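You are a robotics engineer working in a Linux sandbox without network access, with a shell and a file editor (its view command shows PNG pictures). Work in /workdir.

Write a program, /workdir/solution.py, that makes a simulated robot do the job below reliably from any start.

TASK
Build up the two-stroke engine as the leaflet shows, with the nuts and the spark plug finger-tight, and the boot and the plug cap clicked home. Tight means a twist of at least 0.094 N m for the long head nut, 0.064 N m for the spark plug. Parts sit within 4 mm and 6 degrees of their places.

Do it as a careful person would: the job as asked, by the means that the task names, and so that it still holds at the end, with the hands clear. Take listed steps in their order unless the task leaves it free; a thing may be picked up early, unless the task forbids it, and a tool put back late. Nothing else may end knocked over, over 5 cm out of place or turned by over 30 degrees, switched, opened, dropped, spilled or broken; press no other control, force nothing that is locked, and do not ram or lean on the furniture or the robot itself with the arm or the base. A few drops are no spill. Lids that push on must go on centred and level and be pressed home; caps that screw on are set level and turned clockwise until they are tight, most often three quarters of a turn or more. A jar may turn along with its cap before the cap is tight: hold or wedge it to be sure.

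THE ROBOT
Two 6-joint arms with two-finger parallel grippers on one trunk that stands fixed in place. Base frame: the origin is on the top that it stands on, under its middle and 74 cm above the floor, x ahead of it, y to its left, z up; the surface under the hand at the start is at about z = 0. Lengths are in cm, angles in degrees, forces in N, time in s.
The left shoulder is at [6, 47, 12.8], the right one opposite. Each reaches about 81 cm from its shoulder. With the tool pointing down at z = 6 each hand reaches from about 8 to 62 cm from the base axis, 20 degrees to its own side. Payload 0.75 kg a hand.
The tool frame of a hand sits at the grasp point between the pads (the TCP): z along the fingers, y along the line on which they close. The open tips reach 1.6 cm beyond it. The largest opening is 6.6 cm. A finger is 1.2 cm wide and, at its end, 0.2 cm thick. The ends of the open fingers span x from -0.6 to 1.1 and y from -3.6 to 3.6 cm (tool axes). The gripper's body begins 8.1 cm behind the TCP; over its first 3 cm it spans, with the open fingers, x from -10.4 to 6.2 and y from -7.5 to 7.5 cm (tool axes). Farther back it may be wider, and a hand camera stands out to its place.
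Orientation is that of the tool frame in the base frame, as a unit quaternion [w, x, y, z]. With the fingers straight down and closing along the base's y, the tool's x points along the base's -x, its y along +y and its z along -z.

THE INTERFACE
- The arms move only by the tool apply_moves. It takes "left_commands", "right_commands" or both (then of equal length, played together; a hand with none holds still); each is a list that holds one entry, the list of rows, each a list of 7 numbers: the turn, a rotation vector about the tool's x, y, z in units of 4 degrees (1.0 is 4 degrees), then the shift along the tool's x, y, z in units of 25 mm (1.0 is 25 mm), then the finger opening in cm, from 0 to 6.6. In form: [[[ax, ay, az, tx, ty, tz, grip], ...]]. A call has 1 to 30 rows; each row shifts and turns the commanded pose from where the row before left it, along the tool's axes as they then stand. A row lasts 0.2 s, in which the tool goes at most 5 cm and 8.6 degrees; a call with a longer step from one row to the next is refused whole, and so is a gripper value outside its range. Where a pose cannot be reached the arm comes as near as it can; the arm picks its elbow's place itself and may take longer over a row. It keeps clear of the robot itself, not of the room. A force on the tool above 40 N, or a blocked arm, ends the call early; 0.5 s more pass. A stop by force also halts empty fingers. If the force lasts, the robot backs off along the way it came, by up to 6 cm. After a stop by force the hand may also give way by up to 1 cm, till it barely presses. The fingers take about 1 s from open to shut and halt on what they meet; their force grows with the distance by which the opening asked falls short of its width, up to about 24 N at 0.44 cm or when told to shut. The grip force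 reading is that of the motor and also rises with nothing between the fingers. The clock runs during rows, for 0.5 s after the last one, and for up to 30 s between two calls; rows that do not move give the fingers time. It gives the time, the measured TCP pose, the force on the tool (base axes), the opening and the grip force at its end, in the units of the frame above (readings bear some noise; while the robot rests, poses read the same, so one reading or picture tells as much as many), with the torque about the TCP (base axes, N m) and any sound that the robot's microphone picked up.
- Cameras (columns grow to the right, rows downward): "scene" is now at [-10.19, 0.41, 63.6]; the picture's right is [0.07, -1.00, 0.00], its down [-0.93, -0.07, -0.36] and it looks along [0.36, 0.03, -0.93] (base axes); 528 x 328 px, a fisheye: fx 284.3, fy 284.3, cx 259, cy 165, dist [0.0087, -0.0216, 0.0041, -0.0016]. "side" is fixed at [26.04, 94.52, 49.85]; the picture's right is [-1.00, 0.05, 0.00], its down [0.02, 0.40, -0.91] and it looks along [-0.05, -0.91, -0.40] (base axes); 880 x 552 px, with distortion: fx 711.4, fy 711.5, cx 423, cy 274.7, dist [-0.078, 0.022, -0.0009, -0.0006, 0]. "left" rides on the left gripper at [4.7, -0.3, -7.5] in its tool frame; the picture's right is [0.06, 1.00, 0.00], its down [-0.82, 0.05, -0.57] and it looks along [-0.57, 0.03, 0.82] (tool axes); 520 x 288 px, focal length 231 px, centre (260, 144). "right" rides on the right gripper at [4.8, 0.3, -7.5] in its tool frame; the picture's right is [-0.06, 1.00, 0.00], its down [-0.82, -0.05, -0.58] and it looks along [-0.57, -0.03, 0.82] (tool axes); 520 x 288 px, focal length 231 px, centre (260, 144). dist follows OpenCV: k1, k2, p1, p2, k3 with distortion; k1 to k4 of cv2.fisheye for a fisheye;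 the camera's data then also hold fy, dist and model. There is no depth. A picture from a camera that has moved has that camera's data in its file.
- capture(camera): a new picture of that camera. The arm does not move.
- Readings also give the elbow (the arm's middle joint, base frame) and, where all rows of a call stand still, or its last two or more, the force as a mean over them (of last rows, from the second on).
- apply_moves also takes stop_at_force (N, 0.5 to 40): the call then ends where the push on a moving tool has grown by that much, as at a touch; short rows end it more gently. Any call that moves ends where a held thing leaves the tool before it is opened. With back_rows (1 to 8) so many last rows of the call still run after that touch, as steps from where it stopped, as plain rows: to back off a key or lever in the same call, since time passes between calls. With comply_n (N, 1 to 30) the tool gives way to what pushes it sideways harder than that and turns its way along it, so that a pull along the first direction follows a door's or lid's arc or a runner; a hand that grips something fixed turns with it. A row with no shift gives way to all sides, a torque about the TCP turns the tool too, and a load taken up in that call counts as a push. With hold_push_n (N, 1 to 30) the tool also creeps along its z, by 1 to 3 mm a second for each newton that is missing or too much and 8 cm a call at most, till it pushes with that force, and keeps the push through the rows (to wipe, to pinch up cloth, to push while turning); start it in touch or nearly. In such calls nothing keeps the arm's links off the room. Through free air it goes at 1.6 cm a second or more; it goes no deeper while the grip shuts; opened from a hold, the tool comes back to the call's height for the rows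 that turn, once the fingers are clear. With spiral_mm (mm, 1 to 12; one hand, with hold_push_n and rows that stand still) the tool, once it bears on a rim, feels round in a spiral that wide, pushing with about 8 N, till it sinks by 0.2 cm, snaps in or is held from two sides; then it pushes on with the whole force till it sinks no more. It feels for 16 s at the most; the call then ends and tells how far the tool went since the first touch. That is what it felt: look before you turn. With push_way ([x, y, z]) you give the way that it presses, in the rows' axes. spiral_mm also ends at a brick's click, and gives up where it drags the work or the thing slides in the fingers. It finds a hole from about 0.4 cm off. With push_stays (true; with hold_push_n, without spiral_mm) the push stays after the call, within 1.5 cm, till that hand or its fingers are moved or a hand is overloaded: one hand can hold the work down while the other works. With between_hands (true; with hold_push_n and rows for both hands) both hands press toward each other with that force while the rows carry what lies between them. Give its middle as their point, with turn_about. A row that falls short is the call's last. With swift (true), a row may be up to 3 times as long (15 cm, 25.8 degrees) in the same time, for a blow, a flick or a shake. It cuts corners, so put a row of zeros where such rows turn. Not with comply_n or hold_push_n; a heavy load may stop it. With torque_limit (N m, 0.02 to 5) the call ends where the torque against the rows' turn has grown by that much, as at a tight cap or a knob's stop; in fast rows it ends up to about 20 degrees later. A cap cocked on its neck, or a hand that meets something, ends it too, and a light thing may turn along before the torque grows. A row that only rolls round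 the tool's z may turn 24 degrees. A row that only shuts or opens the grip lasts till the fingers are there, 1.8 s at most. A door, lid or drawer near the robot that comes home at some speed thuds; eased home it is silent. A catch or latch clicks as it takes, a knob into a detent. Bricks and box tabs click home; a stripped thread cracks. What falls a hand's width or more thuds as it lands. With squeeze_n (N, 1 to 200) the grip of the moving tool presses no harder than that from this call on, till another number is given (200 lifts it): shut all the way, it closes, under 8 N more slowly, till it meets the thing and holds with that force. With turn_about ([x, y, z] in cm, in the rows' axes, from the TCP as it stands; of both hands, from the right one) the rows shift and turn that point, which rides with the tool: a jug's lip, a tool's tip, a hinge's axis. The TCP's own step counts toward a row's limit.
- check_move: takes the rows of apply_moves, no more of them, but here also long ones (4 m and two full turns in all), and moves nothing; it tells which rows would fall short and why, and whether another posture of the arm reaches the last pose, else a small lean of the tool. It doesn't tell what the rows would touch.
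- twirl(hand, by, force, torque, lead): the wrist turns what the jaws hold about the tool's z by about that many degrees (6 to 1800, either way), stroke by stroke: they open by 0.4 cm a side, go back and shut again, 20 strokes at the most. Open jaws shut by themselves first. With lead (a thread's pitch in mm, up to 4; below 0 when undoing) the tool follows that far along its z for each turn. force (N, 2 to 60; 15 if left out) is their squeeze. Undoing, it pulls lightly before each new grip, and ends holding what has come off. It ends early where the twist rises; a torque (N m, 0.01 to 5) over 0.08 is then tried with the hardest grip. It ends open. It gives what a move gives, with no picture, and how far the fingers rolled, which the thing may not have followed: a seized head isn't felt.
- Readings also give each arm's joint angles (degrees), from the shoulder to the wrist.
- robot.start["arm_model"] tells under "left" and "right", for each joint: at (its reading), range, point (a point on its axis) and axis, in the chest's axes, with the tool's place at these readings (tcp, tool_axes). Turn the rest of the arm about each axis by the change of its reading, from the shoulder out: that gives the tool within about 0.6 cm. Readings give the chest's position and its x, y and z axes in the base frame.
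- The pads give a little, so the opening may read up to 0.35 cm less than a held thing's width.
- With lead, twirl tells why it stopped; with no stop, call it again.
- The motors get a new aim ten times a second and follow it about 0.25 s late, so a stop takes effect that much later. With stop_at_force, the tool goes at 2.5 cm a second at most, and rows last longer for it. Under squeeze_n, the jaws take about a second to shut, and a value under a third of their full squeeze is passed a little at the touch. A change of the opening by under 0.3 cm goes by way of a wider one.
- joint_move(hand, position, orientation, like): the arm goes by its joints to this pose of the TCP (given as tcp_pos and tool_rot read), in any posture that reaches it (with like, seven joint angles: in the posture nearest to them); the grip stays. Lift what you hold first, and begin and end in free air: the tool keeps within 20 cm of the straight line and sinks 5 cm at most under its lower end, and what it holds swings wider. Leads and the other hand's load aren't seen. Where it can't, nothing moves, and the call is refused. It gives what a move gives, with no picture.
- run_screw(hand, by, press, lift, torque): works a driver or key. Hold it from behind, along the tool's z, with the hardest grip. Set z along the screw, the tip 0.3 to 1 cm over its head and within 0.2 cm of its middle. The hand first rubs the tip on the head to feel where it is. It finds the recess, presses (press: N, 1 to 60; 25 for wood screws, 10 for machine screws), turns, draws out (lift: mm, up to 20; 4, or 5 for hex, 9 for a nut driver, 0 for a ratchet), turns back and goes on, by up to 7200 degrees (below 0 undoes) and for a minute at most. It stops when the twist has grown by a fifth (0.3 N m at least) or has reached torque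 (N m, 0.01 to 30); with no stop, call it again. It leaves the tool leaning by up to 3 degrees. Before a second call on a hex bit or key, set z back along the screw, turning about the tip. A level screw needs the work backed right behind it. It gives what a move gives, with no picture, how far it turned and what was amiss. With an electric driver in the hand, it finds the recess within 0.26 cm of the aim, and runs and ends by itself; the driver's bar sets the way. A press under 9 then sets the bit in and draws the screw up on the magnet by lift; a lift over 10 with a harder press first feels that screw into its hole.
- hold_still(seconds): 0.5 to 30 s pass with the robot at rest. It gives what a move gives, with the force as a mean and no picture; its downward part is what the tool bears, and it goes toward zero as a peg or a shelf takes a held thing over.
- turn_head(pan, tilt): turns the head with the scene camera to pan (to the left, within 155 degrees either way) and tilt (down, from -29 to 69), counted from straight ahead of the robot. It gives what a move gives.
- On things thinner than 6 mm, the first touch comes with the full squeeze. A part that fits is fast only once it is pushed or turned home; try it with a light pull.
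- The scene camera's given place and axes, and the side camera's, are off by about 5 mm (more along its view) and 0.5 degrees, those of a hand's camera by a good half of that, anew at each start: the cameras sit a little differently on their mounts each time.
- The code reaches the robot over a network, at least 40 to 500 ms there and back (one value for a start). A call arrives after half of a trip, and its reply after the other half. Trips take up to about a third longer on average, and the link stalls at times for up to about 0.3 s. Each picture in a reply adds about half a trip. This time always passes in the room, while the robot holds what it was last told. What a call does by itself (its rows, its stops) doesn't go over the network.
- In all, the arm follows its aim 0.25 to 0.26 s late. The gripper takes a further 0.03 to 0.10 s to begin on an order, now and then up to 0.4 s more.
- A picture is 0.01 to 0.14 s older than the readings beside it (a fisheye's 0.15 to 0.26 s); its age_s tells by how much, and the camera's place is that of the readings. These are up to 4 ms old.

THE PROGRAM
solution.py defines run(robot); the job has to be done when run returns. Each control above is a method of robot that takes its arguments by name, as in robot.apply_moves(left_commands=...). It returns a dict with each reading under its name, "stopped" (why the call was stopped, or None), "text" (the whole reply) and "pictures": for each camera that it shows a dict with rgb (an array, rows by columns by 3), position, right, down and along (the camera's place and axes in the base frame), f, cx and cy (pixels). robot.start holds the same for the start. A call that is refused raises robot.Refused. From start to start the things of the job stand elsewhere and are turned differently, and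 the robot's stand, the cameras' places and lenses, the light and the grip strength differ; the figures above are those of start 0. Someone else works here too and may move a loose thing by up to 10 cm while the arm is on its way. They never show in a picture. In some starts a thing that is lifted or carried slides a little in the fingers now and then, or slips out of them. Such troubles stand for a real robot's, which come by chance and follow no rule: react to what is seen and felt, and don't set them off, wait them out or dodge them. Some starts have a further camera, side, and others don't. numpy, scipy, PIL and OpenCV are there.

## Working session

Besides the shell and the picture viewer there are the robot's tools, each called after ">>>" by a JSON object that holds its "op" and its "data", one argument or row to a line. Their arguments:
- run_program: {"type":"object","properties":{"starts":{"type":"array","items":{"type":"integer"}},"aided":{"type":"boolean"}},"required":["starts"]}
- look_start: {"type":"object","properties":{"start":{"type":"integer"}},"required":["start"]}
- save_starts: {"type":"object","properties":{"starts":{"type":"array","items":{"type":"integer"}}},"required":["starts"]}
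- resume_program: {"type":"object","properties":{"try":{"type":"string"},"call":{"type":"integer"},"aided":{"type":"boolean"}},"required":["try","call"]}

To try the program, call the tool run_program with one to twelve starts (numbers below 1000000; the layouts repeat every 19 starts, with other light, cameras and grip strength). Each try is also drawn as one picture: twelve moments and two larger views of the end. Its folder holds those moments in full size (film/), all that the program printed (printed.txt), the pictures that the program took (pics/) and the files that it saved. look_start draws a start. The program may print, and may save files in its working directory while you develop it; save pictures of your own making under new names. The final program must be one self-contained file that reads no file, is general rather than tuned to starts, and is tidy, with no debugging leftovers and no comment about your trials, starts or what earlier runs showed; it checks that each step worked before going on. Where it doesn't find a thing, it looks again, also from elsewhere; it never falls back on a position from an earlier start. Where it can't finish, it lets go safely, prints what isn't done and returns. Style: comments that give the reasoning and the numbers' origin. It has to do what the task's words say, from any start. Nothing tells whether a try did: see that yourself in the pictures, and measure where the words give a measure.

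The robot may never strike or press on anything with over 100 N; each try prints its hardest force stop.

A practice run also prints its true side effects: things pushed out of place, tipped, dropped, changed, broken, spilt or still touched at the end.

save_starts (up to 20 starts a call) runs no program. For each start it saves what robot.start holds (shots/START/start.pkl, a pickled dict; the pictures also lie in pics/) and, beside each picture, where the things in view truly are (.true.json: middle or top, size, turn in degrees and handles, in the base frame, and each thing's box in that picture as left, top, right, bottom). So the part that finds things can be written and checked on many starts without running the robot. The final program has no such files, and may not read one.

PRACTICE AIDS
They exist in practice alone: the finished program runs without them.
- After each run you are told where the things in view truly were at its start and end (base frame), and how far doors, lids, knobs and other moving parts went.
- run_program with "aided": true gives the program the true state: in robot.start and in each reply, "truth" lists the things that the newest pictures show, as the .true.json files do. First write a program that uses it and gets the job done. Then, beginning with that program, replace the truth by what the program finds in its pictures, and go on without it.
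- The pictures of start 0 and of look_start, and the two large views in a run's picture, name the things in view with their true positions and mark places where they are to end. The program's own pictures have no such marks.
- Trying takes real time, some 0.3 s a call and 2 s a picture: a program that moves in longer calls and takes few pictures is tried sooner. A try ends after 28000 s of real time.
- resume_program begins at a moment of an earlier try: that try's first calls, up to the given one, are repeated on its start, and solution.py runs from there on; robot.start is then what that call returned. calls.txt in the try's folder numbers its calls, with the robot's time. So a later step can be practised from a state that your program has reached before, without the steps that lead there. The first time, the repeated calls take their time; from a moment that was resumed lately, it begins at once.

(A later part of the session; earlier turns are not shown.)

```bash
cd /workdir; cat src/j_mating.py; cat dev/m.py; cat dev/tp.py | head -40
```

```text
# ======================================================================================
# Building a part in. The holes leave under a millimetre of play, about as much as the hand
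# misses by, so a part is offered gently, and offered again if it does not go in.
# ======================================================================================

FIRST_TURN = 40    # degrees that a thread is started by before the hand lets go


class Mating:
    """Brings a held part onto its seat. seat() gives that pose, which gets better with each look."""

    def __init__(self, scene, part, seat, move):
        self.scene, self.part, self.arm, self.kind = scene, part, part.hand, KINDS[part.name]
        self.seat, self.turn, self.opening = seat, inv(seat()) @ move.goal, move.leave
        self.aside = np.zeros(6)
        self.tolerance = np.array([self.kind.play / 2] * 2 + [0.12, 0.8, 0.8, 0.5 if len(self.kind.turns) < 3 else 4])

    def tool(self, height):
        return nudged(raised(self.seat() @ self.turn, height), self.aside) @ inv(self.part.value)

    def height(self):
        return (self.part.T - self.seat())[2, 3]

    def aim(self, height, failures):
        """Hold the part just over height. After two failures the aim spirals out from the middle, and from
        the first on it goes to and fro along the line of sight, where the part's place is least sure."""
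        radius, sight = 0.035 * max(failures - 1, 0), unit(self.part.middle - self.arm.camera()[:3, 3])
        self.aside = radius * np.r_[turn(137.5 * failures * Z)[:, 0], 0, 0, 4 * (-1) ** failures]
        self.aside[:2] += 0.13 * (0, 1, -1, 2, -2, 0, 3, -3)[failures % 8] * sight[:2] * (self.part.shape.radius < SMALL)
        e=self.arm.settle(self.tool(height + 0.3), self.part.value[:3, 3], self.tolerance)
        say('  aim',failures,-e)

    def dip(self, height, push):
        """A short way down, by as few joints as will do."""
        self.arm.step(self.tool(height), self.part.value[:3, 3], self.tolerance * (1, 1, 2, 1.5, 1.5, 1.5), push=down(push))
        # Nothing can hold it up over its entry. If it seems so, it has slid down in the fingers unseen.
        excess = self.height() - self.kind.entry
        if excess > 0.15 and self.part.shape.radius < SMALL:
            say('  slid unseen',excess)
            self.part.value = inv(self.arm.tool()) @ raised(self.part.T, -excess)

    def lift_off(self, height, failures):
        self.arm.line(self.tool(height + 0.4), 0.5, push=down(0))
        if failures % 2 == 0 or self.kind.pitch:
            self.part.loosen(spread(0.03, 1))
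            watch(self.scene, self.part)

    def lower(self):
        """Down to where the part is let go; wherever it is held up on the way, it is offered anew."""
        kind, level, held_up, failures = self.kind, self.kind.entry, True, 0
        while failures < 14:
            if held_up:
                self.aim(level, failures)
            # The arm presses with about 8 N for each cm that it falls short, so it goes in short stages.
            bottom = max(level - (0.5 if held_up else 1.7), kind.let_go)
            for push in (0, min(2 + failures / 2, 8)):
                if held_up:
                    self.dip(bottom, push)
                else:
                    self.arm.line(self.tool(bottom), 0.5, push=down(push))
                say('  lower',round(bottom,2),push,offset(self.part.T,self.seat()@self.turn))
                if self.height() < bottom + 0.2:
                    break
            level, held_up = min(self.height(), kind.entry), self.height() >= bottom + 0.2
            # If it keeps stopping just short, that is the seat and the height is misjudged.
            if self.part.clicked or level < kind.let_go + min(0.2 + 0.1 * failures, 0.5, (kind.entry - kind.let_go) / 2.5):
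                return
            if held_up:
                failures += 1
                self.lift_off(level, failures)
            else:
                self.aside = np.zeros(6)
        raise Trouble("it does not go on")

    def click(self):
        """Press ever harder till the click is heard; that takes 3 to 10 N."""
        for push in (4, 7, 10, 14, 18):
            if not self.part.clicked and self.height() > -1:    # any deeper, it is sliding in the fingers
                self.arm.line(self.tool(min(self.height(), 0.1) - 0.3), 0.5, push=down(push))
                say('  press',push,offset(self.part.T,self.seat()@self.turn),self.part.clicked)
        if not self.part.clicked:
            raise Trouble("it does not click home")

    def start_thread(self):
        """Set the part on, turn it a little, and try with a light pull whether the thread has caught."""
        arm, kind = self.arm, self.kind
        for failures in range(8):
            self.aim(kind.entry, failures)
            self.dip(kind.let_go - 0.15, 0)
            say('  set on',offset(self.part.T,self.seat()@self.turn))
            if self.height() < kind.let_go + 0.5:
                turns = np.linspace(0, FIRST_TURN, 9)[1:]
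                arm.follow(arm.joints([screwed(arm.tool(), self.part.T[:3, 3], a) for a in turns]), push=down(4))
                before = self.height()
                arm.line(raised(arm.tool(), 0.5), 0.25, push=down(0))
                say('  pulled',round(before,2),round(self.height()-before,2))
                if self.height() < before + 0.13:    # a thread gives by half a millimetre at most
                    self.part.turned = FIRST_TURN
                    return
            self.lift_off(kind.entry, failures)
        raise Trouble("its thread does not catch")

    def run(self):
        scene, part, kind = self.scene, self.part, self.kind
        scene.go(self.arm, self.tool(kind.entry + 1.5), speed=3)
        score = watch(scene, part)
        self.arm.line(self.tool(kind.entry + 0.5), 0.5)
        part.loosen(spread(0.02, 0.3))
        # Dark steel shows little of its outline against the engine's fins.
        if max(score, watch(scene, part)) < (0.12 if kind.pitch else 0.25):
            raise Trouble("how it lies in the fingers cannot be made out")
        if kind.pitch:
            self.start_thread()
            T = raised(spun(self.seat(), bearing((inv(self.seat()) @ part.T)[:, 0])), kind.let_go)
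        else:
            self.lower()
            T = self.seat() @ self.turn
        if kind.clicks:
            self.click()
        part.built_in = True
        let_go(scene, part, T, spread(0.06, 0.5, 0.05, 1), self.opening)


def check_seated(scene, arm, part, seat):
    """See that a part sits at its seat, within three quarters of the task's 4 mm and 6 degrees."""
    kind = KINDS[part.name]
    slack, over = spread(0.15, 3, 0.4, 15 if kind.pitch else 2), kind.let_go * bool(kind.pitch)

    def sits():
        gap = inv(seat()) @ part.T
        askew = min(abs((bearing(gap[:, 0]) - yaw + 180) % 360 - 180) for yaw in kind.turns) * (len(kind.turns) < 3)
        say('  seated',gap[:3,3],round(angle(gap[:3,2],Z),1),round(askew,1),tru(part))
        return length(gap[:2, 3]) < 0.3 and gap[2, 3] < over + 0.3 and max(angle(gap[:3, 2], Z), askew) < 4.5
    view = make_out(scene, arm, part, slack, 0.3)
    # A gasket that hangs on the studs is taken down by the next part; a click or a thread is proof enough.
    if not ("gasket" in part.name and (arm or view) or part.clicked or part.turned):
        if view is None:
            scene.things.remove(part)
            raise Trouble("it is not at its seat")
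        if part.name == "barrel":
            find_stub(scene, part)
        if not sits():
            make_out(scene, None, part, slack, 0.3, [view])    # one view can mislead
        if kind.clicks or not sits():
            part.built_in = False
            raise Trouble("it does not sit right")
    say('  ok',sits())
    # It cannot be below its seat; if it seems so, its distance is misjudged.
    part.value = raised(part.T, max((seat() - part.T)[2, 3], 0))


def plan_strokes(scene, part, height, opening):
    """The arm and lean that can turn a part furthest at a stroke, with the jaws at that height and
    opening, and the directions of the jaws at that stroke's start and end."""
    closings, best = np.arange(0, -360, -5), (0, None)

    def longest(fine, smooth):
        runs = [(next(n for n in range(73) if n == 72 or not fine[(i + n) % 72] or n and not smooth[(i + n) % 72]), i) for i in range(72)]
        return max(runs)

    def merit(count, lean):
        return (5 * count - 5) // 60 * 60 + 200 - 2.5 * abs(lean) + count / 10 + 20 * scene.mishaps * luck if count > 18 else 0
    rooms = [Room(scene, arm, [part], True) for arm in scene.arms]
    for lean, room in itertools.product((0, -8, 8, -15, 15, -22, 22, -30, 30, -40, 40), rooms):
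        square, luck = pose(part.T[:3, 3]) @ grip_poses(height, closings, [lean]), scene.rng.random()
        tools = room.arm.within_reach(square)
        q = room.arm.joints(tools)
        # The pads toe in by 6 degrees, so up to that much askew it is still their tips that pinch.
        fine = (leeway(q) > 1) & (length((tools - square)[:, :3, 2]) < np.radians(5.5))
        smooth = np.abs(q - np.roll(q, 1, 0)).max(1) < 25
        if merit(longest(fine, smooth)[0], lean) > best[0]:
            fine &= room.clearance(q, opening, enough=0.5) > 0.05
            count, i = longest(fine, smooth)
            if merit(count, lean) > best[0]:
                best = merit(count, lean), (room.arm, lean, closings[i], closings[i] - 5 * count + 5)
    if best[1] is None:
        raise Trouble("no arm can turn it")
    return best[1]


class Turning:
    """Turns a nut or the plug clockwise on its thread. While they turn, the jaws open by up to spare."""

    def __init__(self, scene, part, seat, grip, spare):
        self.scene, self.part, self.seat, self.kind = scene, part, seat, KINDS[part.name]
        self.height, self.width, closings = grip
        self.arm, self.lean, self.first, self.last = plan_strokes(scene, part, self.height, self.width + spare)
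        self.opening = self.width + max(spare, 0.8)
        self.same = 5 if closings is ROUND else 60    # degrees between like grips
        self.at = self.first - (self.first - bearing(part.T[:, 0]) - 30) % self.same    # the jaws' direction
        self.clear = part.shape.high[2] - self.height + 1.3    # the way back till the fingertips are over the part
        say('screw',part.name,self.arm.side,self.lean,self.first,self.last,self.at)

    def tools(self, closings):
        over = self.kind.let_go * max(1 - self.part.turned / self.kind.thread, 0)
        return self.arm.within_reach(pose(self.seat()[:3, 3] + over * Z) @ grip_poses(self.height, closings, [self.lean]))

    def take_hold(self):
        scene, arm, part = self.scene, self.arm, self.part
        scene.go(arm, arm.within_reach(backed(self.tools([self.at])[0], self.clear)), self.opening)
        scene.look(arm, {part: None})
        T, tolerance = self.tools([self.at])[0], np.array([0.08, 0.08, 0.15, 1, 1, 3])
        arm.line(raised(T, 0.2), 0.7)
        for last in (False, False, True):
            arm.settle(T, PINCH, tolerance, 3)
            arm.jaws(0)
            too_high = -arm.gap(T, PINCH)[2]
            say('  hold',arm.width,arm.gap(T,PINCH))
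            if last or abs(too_high) < 0.45:
                break
            # A fingertip has landed on the part, or the stretched arm has sagged: come down afresh.
            arm.jaws(self.opening)
            arm.settle(raised(T, max(too_high, 0) + 0.3), PINCH, tolerance, 3)
        if arm.width < self.width - 0.4:
            if part.turned <= FIRST_TURN:
                scene.things.remove(part)    # it never got onto its thread
            raise Trouble("the jaws find nothing to turn")

    def release(self):
        self.arm.follow([self.arm.q], push=down(0))
        self.arm.jaws(self.opening)
        self.arm.draw_back(self.clear)
        self.scene.allow_for_creep()

    def sweep(self, end, step, grip, push, **options):
        """Work the jaws, then turn them to the direction end by step degrees a row."""
        arm = self.arm
        path = arm.joints(self.tools(np.linspace(self.at, end, 2 + int(abs(end - self.at) / step))[1:]))
        ways, arm.grip = np.sign(np.diff(path, axis=0, prepend=[arm.q])), grip
        return arm.send([arm.aim] + [q + arm.lead(q, way, down(push)) for q, way in zip(path, ways)], swift=True, **options)

    def stroke(self, degrees, step, grip):
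        """Turn the part on by up to so many degrees. False if the twist stopped it."""
        free = self.sweep(max(self.at - degrees, self.last), step, grip, 3, torque_limit=1.4 * self.kind.tight)
        moved = (self.at - bearing(self.arm.tool()[:, 1]) + 15) % 360 - 15
        self.at, self.part.turned, self.part.value = self.at - moved, self.part.turned + moved, spun(self.part.T, -moved)
        say('  turn',grip>0,free,round(moved),round(self.part.turned),'w',self.arm.width,'T',np.array(self.arm.reply[self.arm.side+'_ft_torque']),tru(self.part))
        return free

    def run_down(self):
        """Quick strokes till nearly home, in a grip so light that it would slip before it did harm."""
        pace, free = 21 - 0.4 * abs(self.lean), True
        self.take_hold()
        while free and self.part.turned < self.kind.thread - 80:
            if self.at - self.last < 30:
                start = self.at + (self.first + 2 - self.at) // self.same * self.same
                self.sweep(start, 1.2 * pace, self.opening, 0)
                self.at = start
            free = self.stroke(self.kind.thread - 40 - self.part.turned, pace, self.width - 0.3)
        self.release()

    def tighten(self):
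        """Short, slow strokes in the full grip, as far as the wrist can turn. True once it is tight: either
        the twist stops two strokes in a row, or the hexagon's corners pry the jaws apart. That takes the
        squeeze (20 N or more) times the hexagon's side (0.7 cm or more), which is over what the task asks."""
        self.take_hold()
        stops, narrowest, tight = 0, self.arm.width, False
        while not tight and self.at - self.last > 5:
            stops = 0 if self.stroke(20, 2 if stops else 3.5, 0) else stops + 1
            narrowest = min(narrowest, self.arm.width)
            tight = stops > 1 or self.arm.width > max(narrowest + 0.09, self.width + 0.06)
        self.release()
        return tight


def screw_home(scene, part, seat):
    """Turn a nut or the plug till it is tight."""
    kind, tight = KINDS[part.name], False
    most = max(kind.thread, part.turned) + 720
    while not tight:
        if part.turned > most:
            raise Trouble("it does not get tight")
        if part.turned < kind.thread - 120:
            Turning(scene, part, seat, kind.grips[0], 1.4).run_down()
        turning = Turning(scene, part, seat, kind.hexagon, 0.25)
        tight = turning.tighten()
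    part.reset(spun(seat(), bearing((inv(seat()) @ part.T)[:, 0])), spread(0.06, 0.5, 0.05, 8))
    # Tight after too few turns may mean a crossed thread, and then the part stands too high.
    early = part.turned < 0.75 * kind.thread
    seen = make_out(scene, turning.arm, part, spread(0.1, 2, 0.3, 15), 0.3 if early else -1)
    say('  tight',round(part.turned),(part.T-seat())[:3,3],tru(part))
    if early and (seen is None or (part.T - seat())[2, 3] > 0.3):
        raise Trouble("it is stuck before it is home")
    print(f"{part.name}: tight after {part.turned:.0f} degrees")
# m.py layouts [seed] : run solution.py on the mock
import os,json,sys,traceback
os.environ['OMP_NUM_THREADS']=os.environ['OPENBLAS_NUM_THREADS']='1'
exec(compile(open('/workdir/solution.py').read(),'/workdir/solution.py','exec')); exec(compile(open('/workdir/dev/mock.py').read(),'mock','exec')); cv2.setNumThreads(1)
class Par: pass
for n in map(int,sys.argv[1].split(',')):
    os.system(f'rm -rf /workdir/runs/m_{n}'); os.makedirs(f'/workdir/runs/m_{n}'); os.chdir(f'/workdir/runs/m_{n}'); t0=time.time(); M=Mock(n,int(sys.argv[2]) if len(sys.argv)>2 else 0)
    if len(sys.argv)>3: exec(sys.argv[3])
    try: run(M)
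    except Exception: traceback.print_exc()
    print(M.verdict(),f'real={time.time()-t0:.0f}',flush=True)
# tp.py layouts [seed]: the planner alone, on true poses
import os,json,sys,traceback
os.environ['OMP_NUM_THREADS']=os.environ['OPENBLAS_NUM_THREADS']='1'
exec(compile(open('/workdir/solution.py').read(),'/workdir/solution.py','exec')); exec(compile(open('/workdir/dev/mock.py').read(),'mock','exec')); cv2.setNumThreads(1)
class Par: pass
def true_scene(M):
    sc=Scene(M); sc.margin=1.5
    sc.bench=sc.add('bench',BENCH,M.E,spread(.01,.01)); sc.crankcase=sc.add('crankcase',CRANKCASE,M.E,spread(.01,.01)); sc.add('leaflet',LEAFLET,M.fixed[2].T,spread(.01,.01))
    for o in M.parts: sc.add(o.name,o.shape,o.T,spread(.01,.01))
    for arm in sc.arms: arm.errors.value=M.A[arm.side]['err']; arm.q=arm.joints(arm.parking)
    return sc
if __name__=='__main__':
  for n in map(int,sys.argv[1].split(',')):
    M=Mock(n,int(sys.argv[2]) if len(sys.argv)>2 else 0,render=False); sc=true_scene(M); out=[]; t0=time.time(); L=[]
    say=lambda *a:L.append(a)
    for name,stud in STEPS:
        kind=KINDS[name]; base=next(t for t in sc.things if t.name==kind.on); seat=pose(place(base.T,np.add(kind.seat,(*stud,0))),M.E[:3,:3]); part=loose_parts(sc,name)[0]
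        for k in range(4):
            try: m=plan_move(sc,part,seat)
            except Exception as e: out.append(f'{name} at {part.middle} FAIL {e!r}'); break
            a=L[-1]
            if a[3][0]>8 or not m.final: out.append(f'{name} at {part.middle} tilt {angle(part.T[:3,2],Z):.0f} '+' '.join(map(str,[a[2],list(map(float,a[3])),*a[4:7],a[-1]])))
            part.value=m.goal
            if m.final: break
        part.value=seat; part.built_in=True
        if kind.pitch:
            for g,sp in((kind.grips[0],1.4),(kind.hexagon,.25)):
              try: s=plan_strokes(sc,part,g[0],g[1]+sp); out+=[f'{name} {stud} {sp} strokes {s[0].side} {s[1]} {s[2]-s[3]}']*bool(name!='nut' or abs(s[1])>15)
              except Exception as e: out.append(f'{name} strokes FAIL {e!r}')
    print('layout',n,f'{time.time()-t0:.0f}s',*out,sep='\n   ',flush=True)
import resource; print('MB',resource.getrusage(0).ru_maxrss//1000)
```

```bash
cd /workdir; cp -r src /tmp/src_backup_7; python -c "import black" ; python -c "import pyflakes"; python -c "import pycodestyle"; python --version; cat src/[a-z]_*.py | grep -vE '^\s*(say|mishap)\(' | awk '{l=length($0); if(l>120)a++; if(l>130)b++; if(l>140)c++} END{print NR,a,b,c}'; for f in src/*.py; do grep -nvE '^\s*(say|mishap)\(' $f | awk -v f=$f '{s=$0; sub(/^[0-9]+:/,"",s); if(length(s)>120) print f":"$0}' ; done | cut -c5- | head -150
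```

```text
Python 3.13.15
2418 55 13 4
a_geometry.py:127:            rows += [[*(a + (b - a) * (k + 0.5) / count), *unit(b - a), *n1, *n2, length(b - a) / count] for k in range(count)]
c_things.py:32:    solids = [box(*np.c_[MAT_LOW, MAT_HIGH].flat, "mat"), rod(1.3, 0.9, 2.3, "wood", (6.5, -29), bores=[(6.5, -29, 0.7)]),
c_things.py:35:        solids += [box(6.62 * s, 8.07 * s, -5, 5, 0.9, 1.55, "wood"), box(-3.5, 3.5, 11.13 * s, 12.6 * s, 0.9, 1.55, "wood"),
c_things.py:39:        solids += [rod(r, 0.9, top, "wood", (x, y), sides=12) for r, top, x in ((0.5, 1.8, -7.5), (0.24, 2.2, -7.5), (0.22, 1.25, -1.5))]
c_things.py:47:                  Solid([(x, y, z) for y in (-21, 21) for x, z in ((0.5, 0.1), (17, 0.1), (13, 21))], "grey", edged=False)], 0.4)
c_things.py:70:    fins = [(-2.72, 2.72, y) for y in (1.35, 3.69, 4.34, 4.98)] + [(-1.4, 1.4, 2.5), (0.9, 2.72, 0.45), (-2.72, -0.9, 0.45)]
c_things.py:71:    return Shape(solids + [box(x0, x1, s * y - 0.12, s * y + 0.12, 1.1, 2.7, "grey") for x0, x1, y in fins for s in (-1, 1)], 0.2)
c_things.py:84:    return Shape([rod(1.6, 0, 3.2, "grey", bores=[(0, 0, 1.15)]), rod(1.68, 0.38, 1.12, "grey", bores=[(0, 0, 1.6)])], 0.15)
c_things.py:88:    return Shape([lathe([(0.56, 0), (0.65, 0.17), (0.65, 1.21)], "grey"), rod(0.94, 1.21, 1.4, "grey"), rod(0.765, 1.4, 1.755, "grey"),
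c_things.py:89:                  rod(0.905, 1.755, 2.765, "grey", sides=6), rod(0.547, 2.765, 5.8, "grey"), rod(0.27, 5.8, 6.7, "grey")], 0.1)
c_things.py:116:SHAPES = {"reed block": reed(), "boot": boot(), "barrel": barrel(), "head": head(), "spark plug": plug(), "plug cap": cap(),
c_things.py:126:HELD_READY = [("green gasket", (-6, 30, 1.9)), ("copper gasket", (5.5, 30, 1.9))] + [("washer", (-7.5, y, 1.8)) for y in PEGS]
c_things.py:156:    "reed block": Kind("crankcase", (0, 8.4, 6.25), [(3.0, 4.3, TWO_WAYS), (3.0, 4.5, (90, 270))], TWO_WAYS, 2.35, 0.1, 0.15),
e_arm.py:215:            self.drag, self.drag_doubt = self.drag + gain @ np.clip(miss, -0.7, 0.7), self.drag_doubt - gain @ A @ self.drag_doubt
f_scene.py:32:MAST = Shape([rod(5.3, 0, 7, "grey", edged=False), Solid([(x - 0.16 * z, y, z) for z in (5, 50) for x, y in ring(3)], "grey")], 5)
f_scene.py:33:ARM_BASE = Shape([rod(11.4, 0, 1.5, "grey", sides=8, phase=22.5), rod(7, 0, 8, "grey"), rod(5, 8, 15, "grey"), box(-20, 0, -4.5, 4.5, 0, 5, "grey")], 5)
f_scene.py:83:        return np.minimum(np.minimum(gap, enough), self.other.query(points[:, ::5], distance_upper_bound=11)[0].min(1) - 8)
f_scene.py:129:                target = ends[0] + rng.random() * (ends[1] - ends[0]) + rng.normal(size=6) * (20, 25, 25, 20, 20, 25) - (0, 15, 0, 0, 0, 0)
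f_scene.py:273:            view.scores[thing] = self.measure(view, thing.shape, lambda: seen(thing), unknowns, hiding(thing), slack.get(thing))
g_finding.py:59:    p = np.stack(np.meshgrid(np.arange(-4, 62, spacing), np.arange(-56, 56, spacing), [0.0], indexing="ij"), -1).reshape(-1, 3)
g_finding.py:99:        options += [(arm, q[i], tools[i], sight_lines(scene, arm.lens, tools[i] @ arm.mount.value, jaws, points, within))
h_parts.py:26:        if tip > 3 and all(angle(turn(yaw * Z) @ normal, other) > 12 for other, _ in faces for yaw in KINDS[name].turns):
h_parts.py:118:                merit[view] *= min(1, 0.4 + angle(view.T[:3, 3] - at, chosen[-1].T[:3, 3] - at) / 40) * (view not in chosen)
h_parts.py:130:        shifts = np.array([(x, y, self.scene.floor(at + (x, y, 0)) - self.scene.floor(at)) for x in steps for y in steps])
h_parts.py:142:            windows = sample(cv2.GaussianBlur(odd[view], (0, 0), 0.4 * cell), view.project(place(C, middle + shifts))[:, None] + cell * grid)
h_parts.py:143:            areas = areas + masks.reshape(len(poses), -1) @ windows[..., 0].T * (cell * length(Q) / view.f[0]) ** 2 / len(views)
h_parts.py:144:        return sorted(((area.max(), pose(shifts[area.argmax()]) @ T) for area, T in zip(areas, poses)), key=lambda entry: -entry[0])
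h_parts.py:157:        starts = search(lambda d, blur: rough.score(many_nudged(T, d), blur), doubt, 1200 if uneven else 400, 2, (2, 1.2, 0.7))
h_parts.py:196:                fits.append((score + 0.3 * fill * (score > 0.1), T, sum(length((v.T - T)[:3, 3]) < 27 for v in views) > 1))
h_parts.py:200:            taken = any(t.shape.holds(place(inv(t.T) @ T, shape.middle)) for t in self.scene.things if t is not self.scene.bench)
h_parts.py:203:                    things.append(self.scene.add(name, shape, T, pivoted(spread(0.2, 3, 0.07, 4), T[:3, :3] @ shape.middle)))
h_parts.py:266:    for view in itertools.chain([scene.look(arm, wanted)] if arm else [], tour(scene, rim, earlier, 2 + len(earlier), 20, 2, wanted)):
h_parts.py:280:        for view in tour(scene, place(barrel.T, [(x, -7, z) for x, z in ring(1, 6, 0, 2.3)]), (), 2, 22, 2, {barrel: None}):
i_hands.py:20:    return np.vstack([grips for grips, _ in sets]), np.concatenate([np.full(len(grips), width) for grips, width in sets])
i_hands.py:57:            self.way = [low, backed(low, 3), raised(tools, kind.entry + 1.5), raised(tools, (kind.entry + kind.let_go) / 2)]
i_hands.py:62:            over_floor = (tools[:, 2, :3] @ HAND_CORNERS[:, :3].T - HAND_CORNERS[:, 3]).min(1) + tools[:, 2, 3] - scene.floor(tools[:, :3, 3])
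i_hands.py:63:            cost = np.where((lift < 0.56) & (over_floor > -0.1), 5 * lift + 8 * (lift > 0.3) + 6 * np.abs(upward[:, 1]), np.inf)
i_hands.py:70:            costs[:-1] = np.where(spare > 0.5, cost + 8 / np.clip(spare, 0.5, 20) + scene.mishaps * scene.rng.random(len(tools)), np.inf)
i_hands.py:86:                own = [self.part.shape.tree.query(place(inv(self.poses[n]) @ T, hand[:, :3]), distance_upper_bound=1.2)[0] - slim * hand[:, 3]
i_hands.py:89:                return round(min(np.min(own) + 0.3, room.clearance(q, opening, enough=0.6, slim=slim).min() + 0.2 * self.seated, 0.6), 1)
i_hands.py:90:            openings = np.unique(np.minimum(self.widths[k] + np.array((0.8, 1.3) if self.seated else (0.7, 1.2, 2.4)), WIDE))
i_hands.py:113:            for R, tip in ways_to_lie(part.name) if (tip > 7 or part.shape.slim and abs(R[2, 2]) < 0.2) and R[2, 2] > -0.9]
i_hands.py:114:    options = [(lying(scene, part.shape, turn(yaw * Z) @ R, at), 20 / tip) for R, tip in ways for yaw in range(0, 360, 30) for at in spots]
i_hands.py:174:                cost = again.check(a, n, g) + end.check(a, finish[a, :, g].argmin(), g) if second[a, g] < detour[n] else np.inf
i_hands.py:300:            pick(scene, part, move, max((seat - part.T)[2, 3] + KINDS[part.name].entry + 1.5, 1) if over_seat(part, seat) else 5)
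j_mating.py:31:        self.aside[:2] += 0.13 * (0, 1, -1, 2, -2, 0, 3, -3)[failures % 8] * sight[:2] * (self.part.shape.radius < SMALL)
j_mating.py:37:        self.arm.step(self.tool(height), self.part.value[:3, 3], self.tolerance * (1, 1, 2, 1.5, 1.5, 1.5), push=down(push))
j_mating.py:68:            if self.part.clicked or level < kind.let_go + min(0.2 + 0.1 * failures, 0.5, (kind.entry - kind.let_go) / 2.5):
j_mating.py:160:        runs = [(next(n for n in range(73) if n == 72 or not fine[(i + n) % 72] or n and not smooth[(i + n) % 72]), i) for i in range(72)]
j_mating.py:164:        return (5 * count - 5) // 60 * 60 + 200 - 2.5 * abs(lean) + count / 10 + 20 * scene.mishaps * luck if count > 18 else 0
j_mating.py:198:        return self.arm.within_reach(pose(self.seat()[:3, 3] + over * Z) @ grip_poses(self.height, closings, [self.lean]))
j_mating.py:232:        return arm.send([arm.aim] + [q + arm.lead(q, way, down(push)) for q, way in zip(path, ways)], swift=True, **options)
j_mating.py:238:        self.at, self.part.turned, self.part.value = self.at - moved, self.part.turned + moved, spun(self.part.T, -moved)
k_run.py:8:         + [(name, stud) for name in ("washer", "nut") for stud in STUDS] + [("spark plug", (0, 0)), ("plug cap", (0, 0))])
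k_run.py:28:            way_out = (seat() - part.T)[2, 3] + KINDS[part.name].entry + 1.5 if over_seat(part, seat()) else 6 - part.middle[2]Traceback (most recent call last):
  File "<string>", line 1, in <module>
    import black
ModuleNotFoundError: No module named 'black'
Traceback (most recent call last):
  File "<string>", line 1, in <module>
    import pyflakes
ModuleNotFoundError: No module named 'pyflakes'
Traceback (most recent call last):
  File "<string>", line 1, in <module>
    import pycodestyle
ModuleNotFoundError: No module named 'pycodestyle'
```

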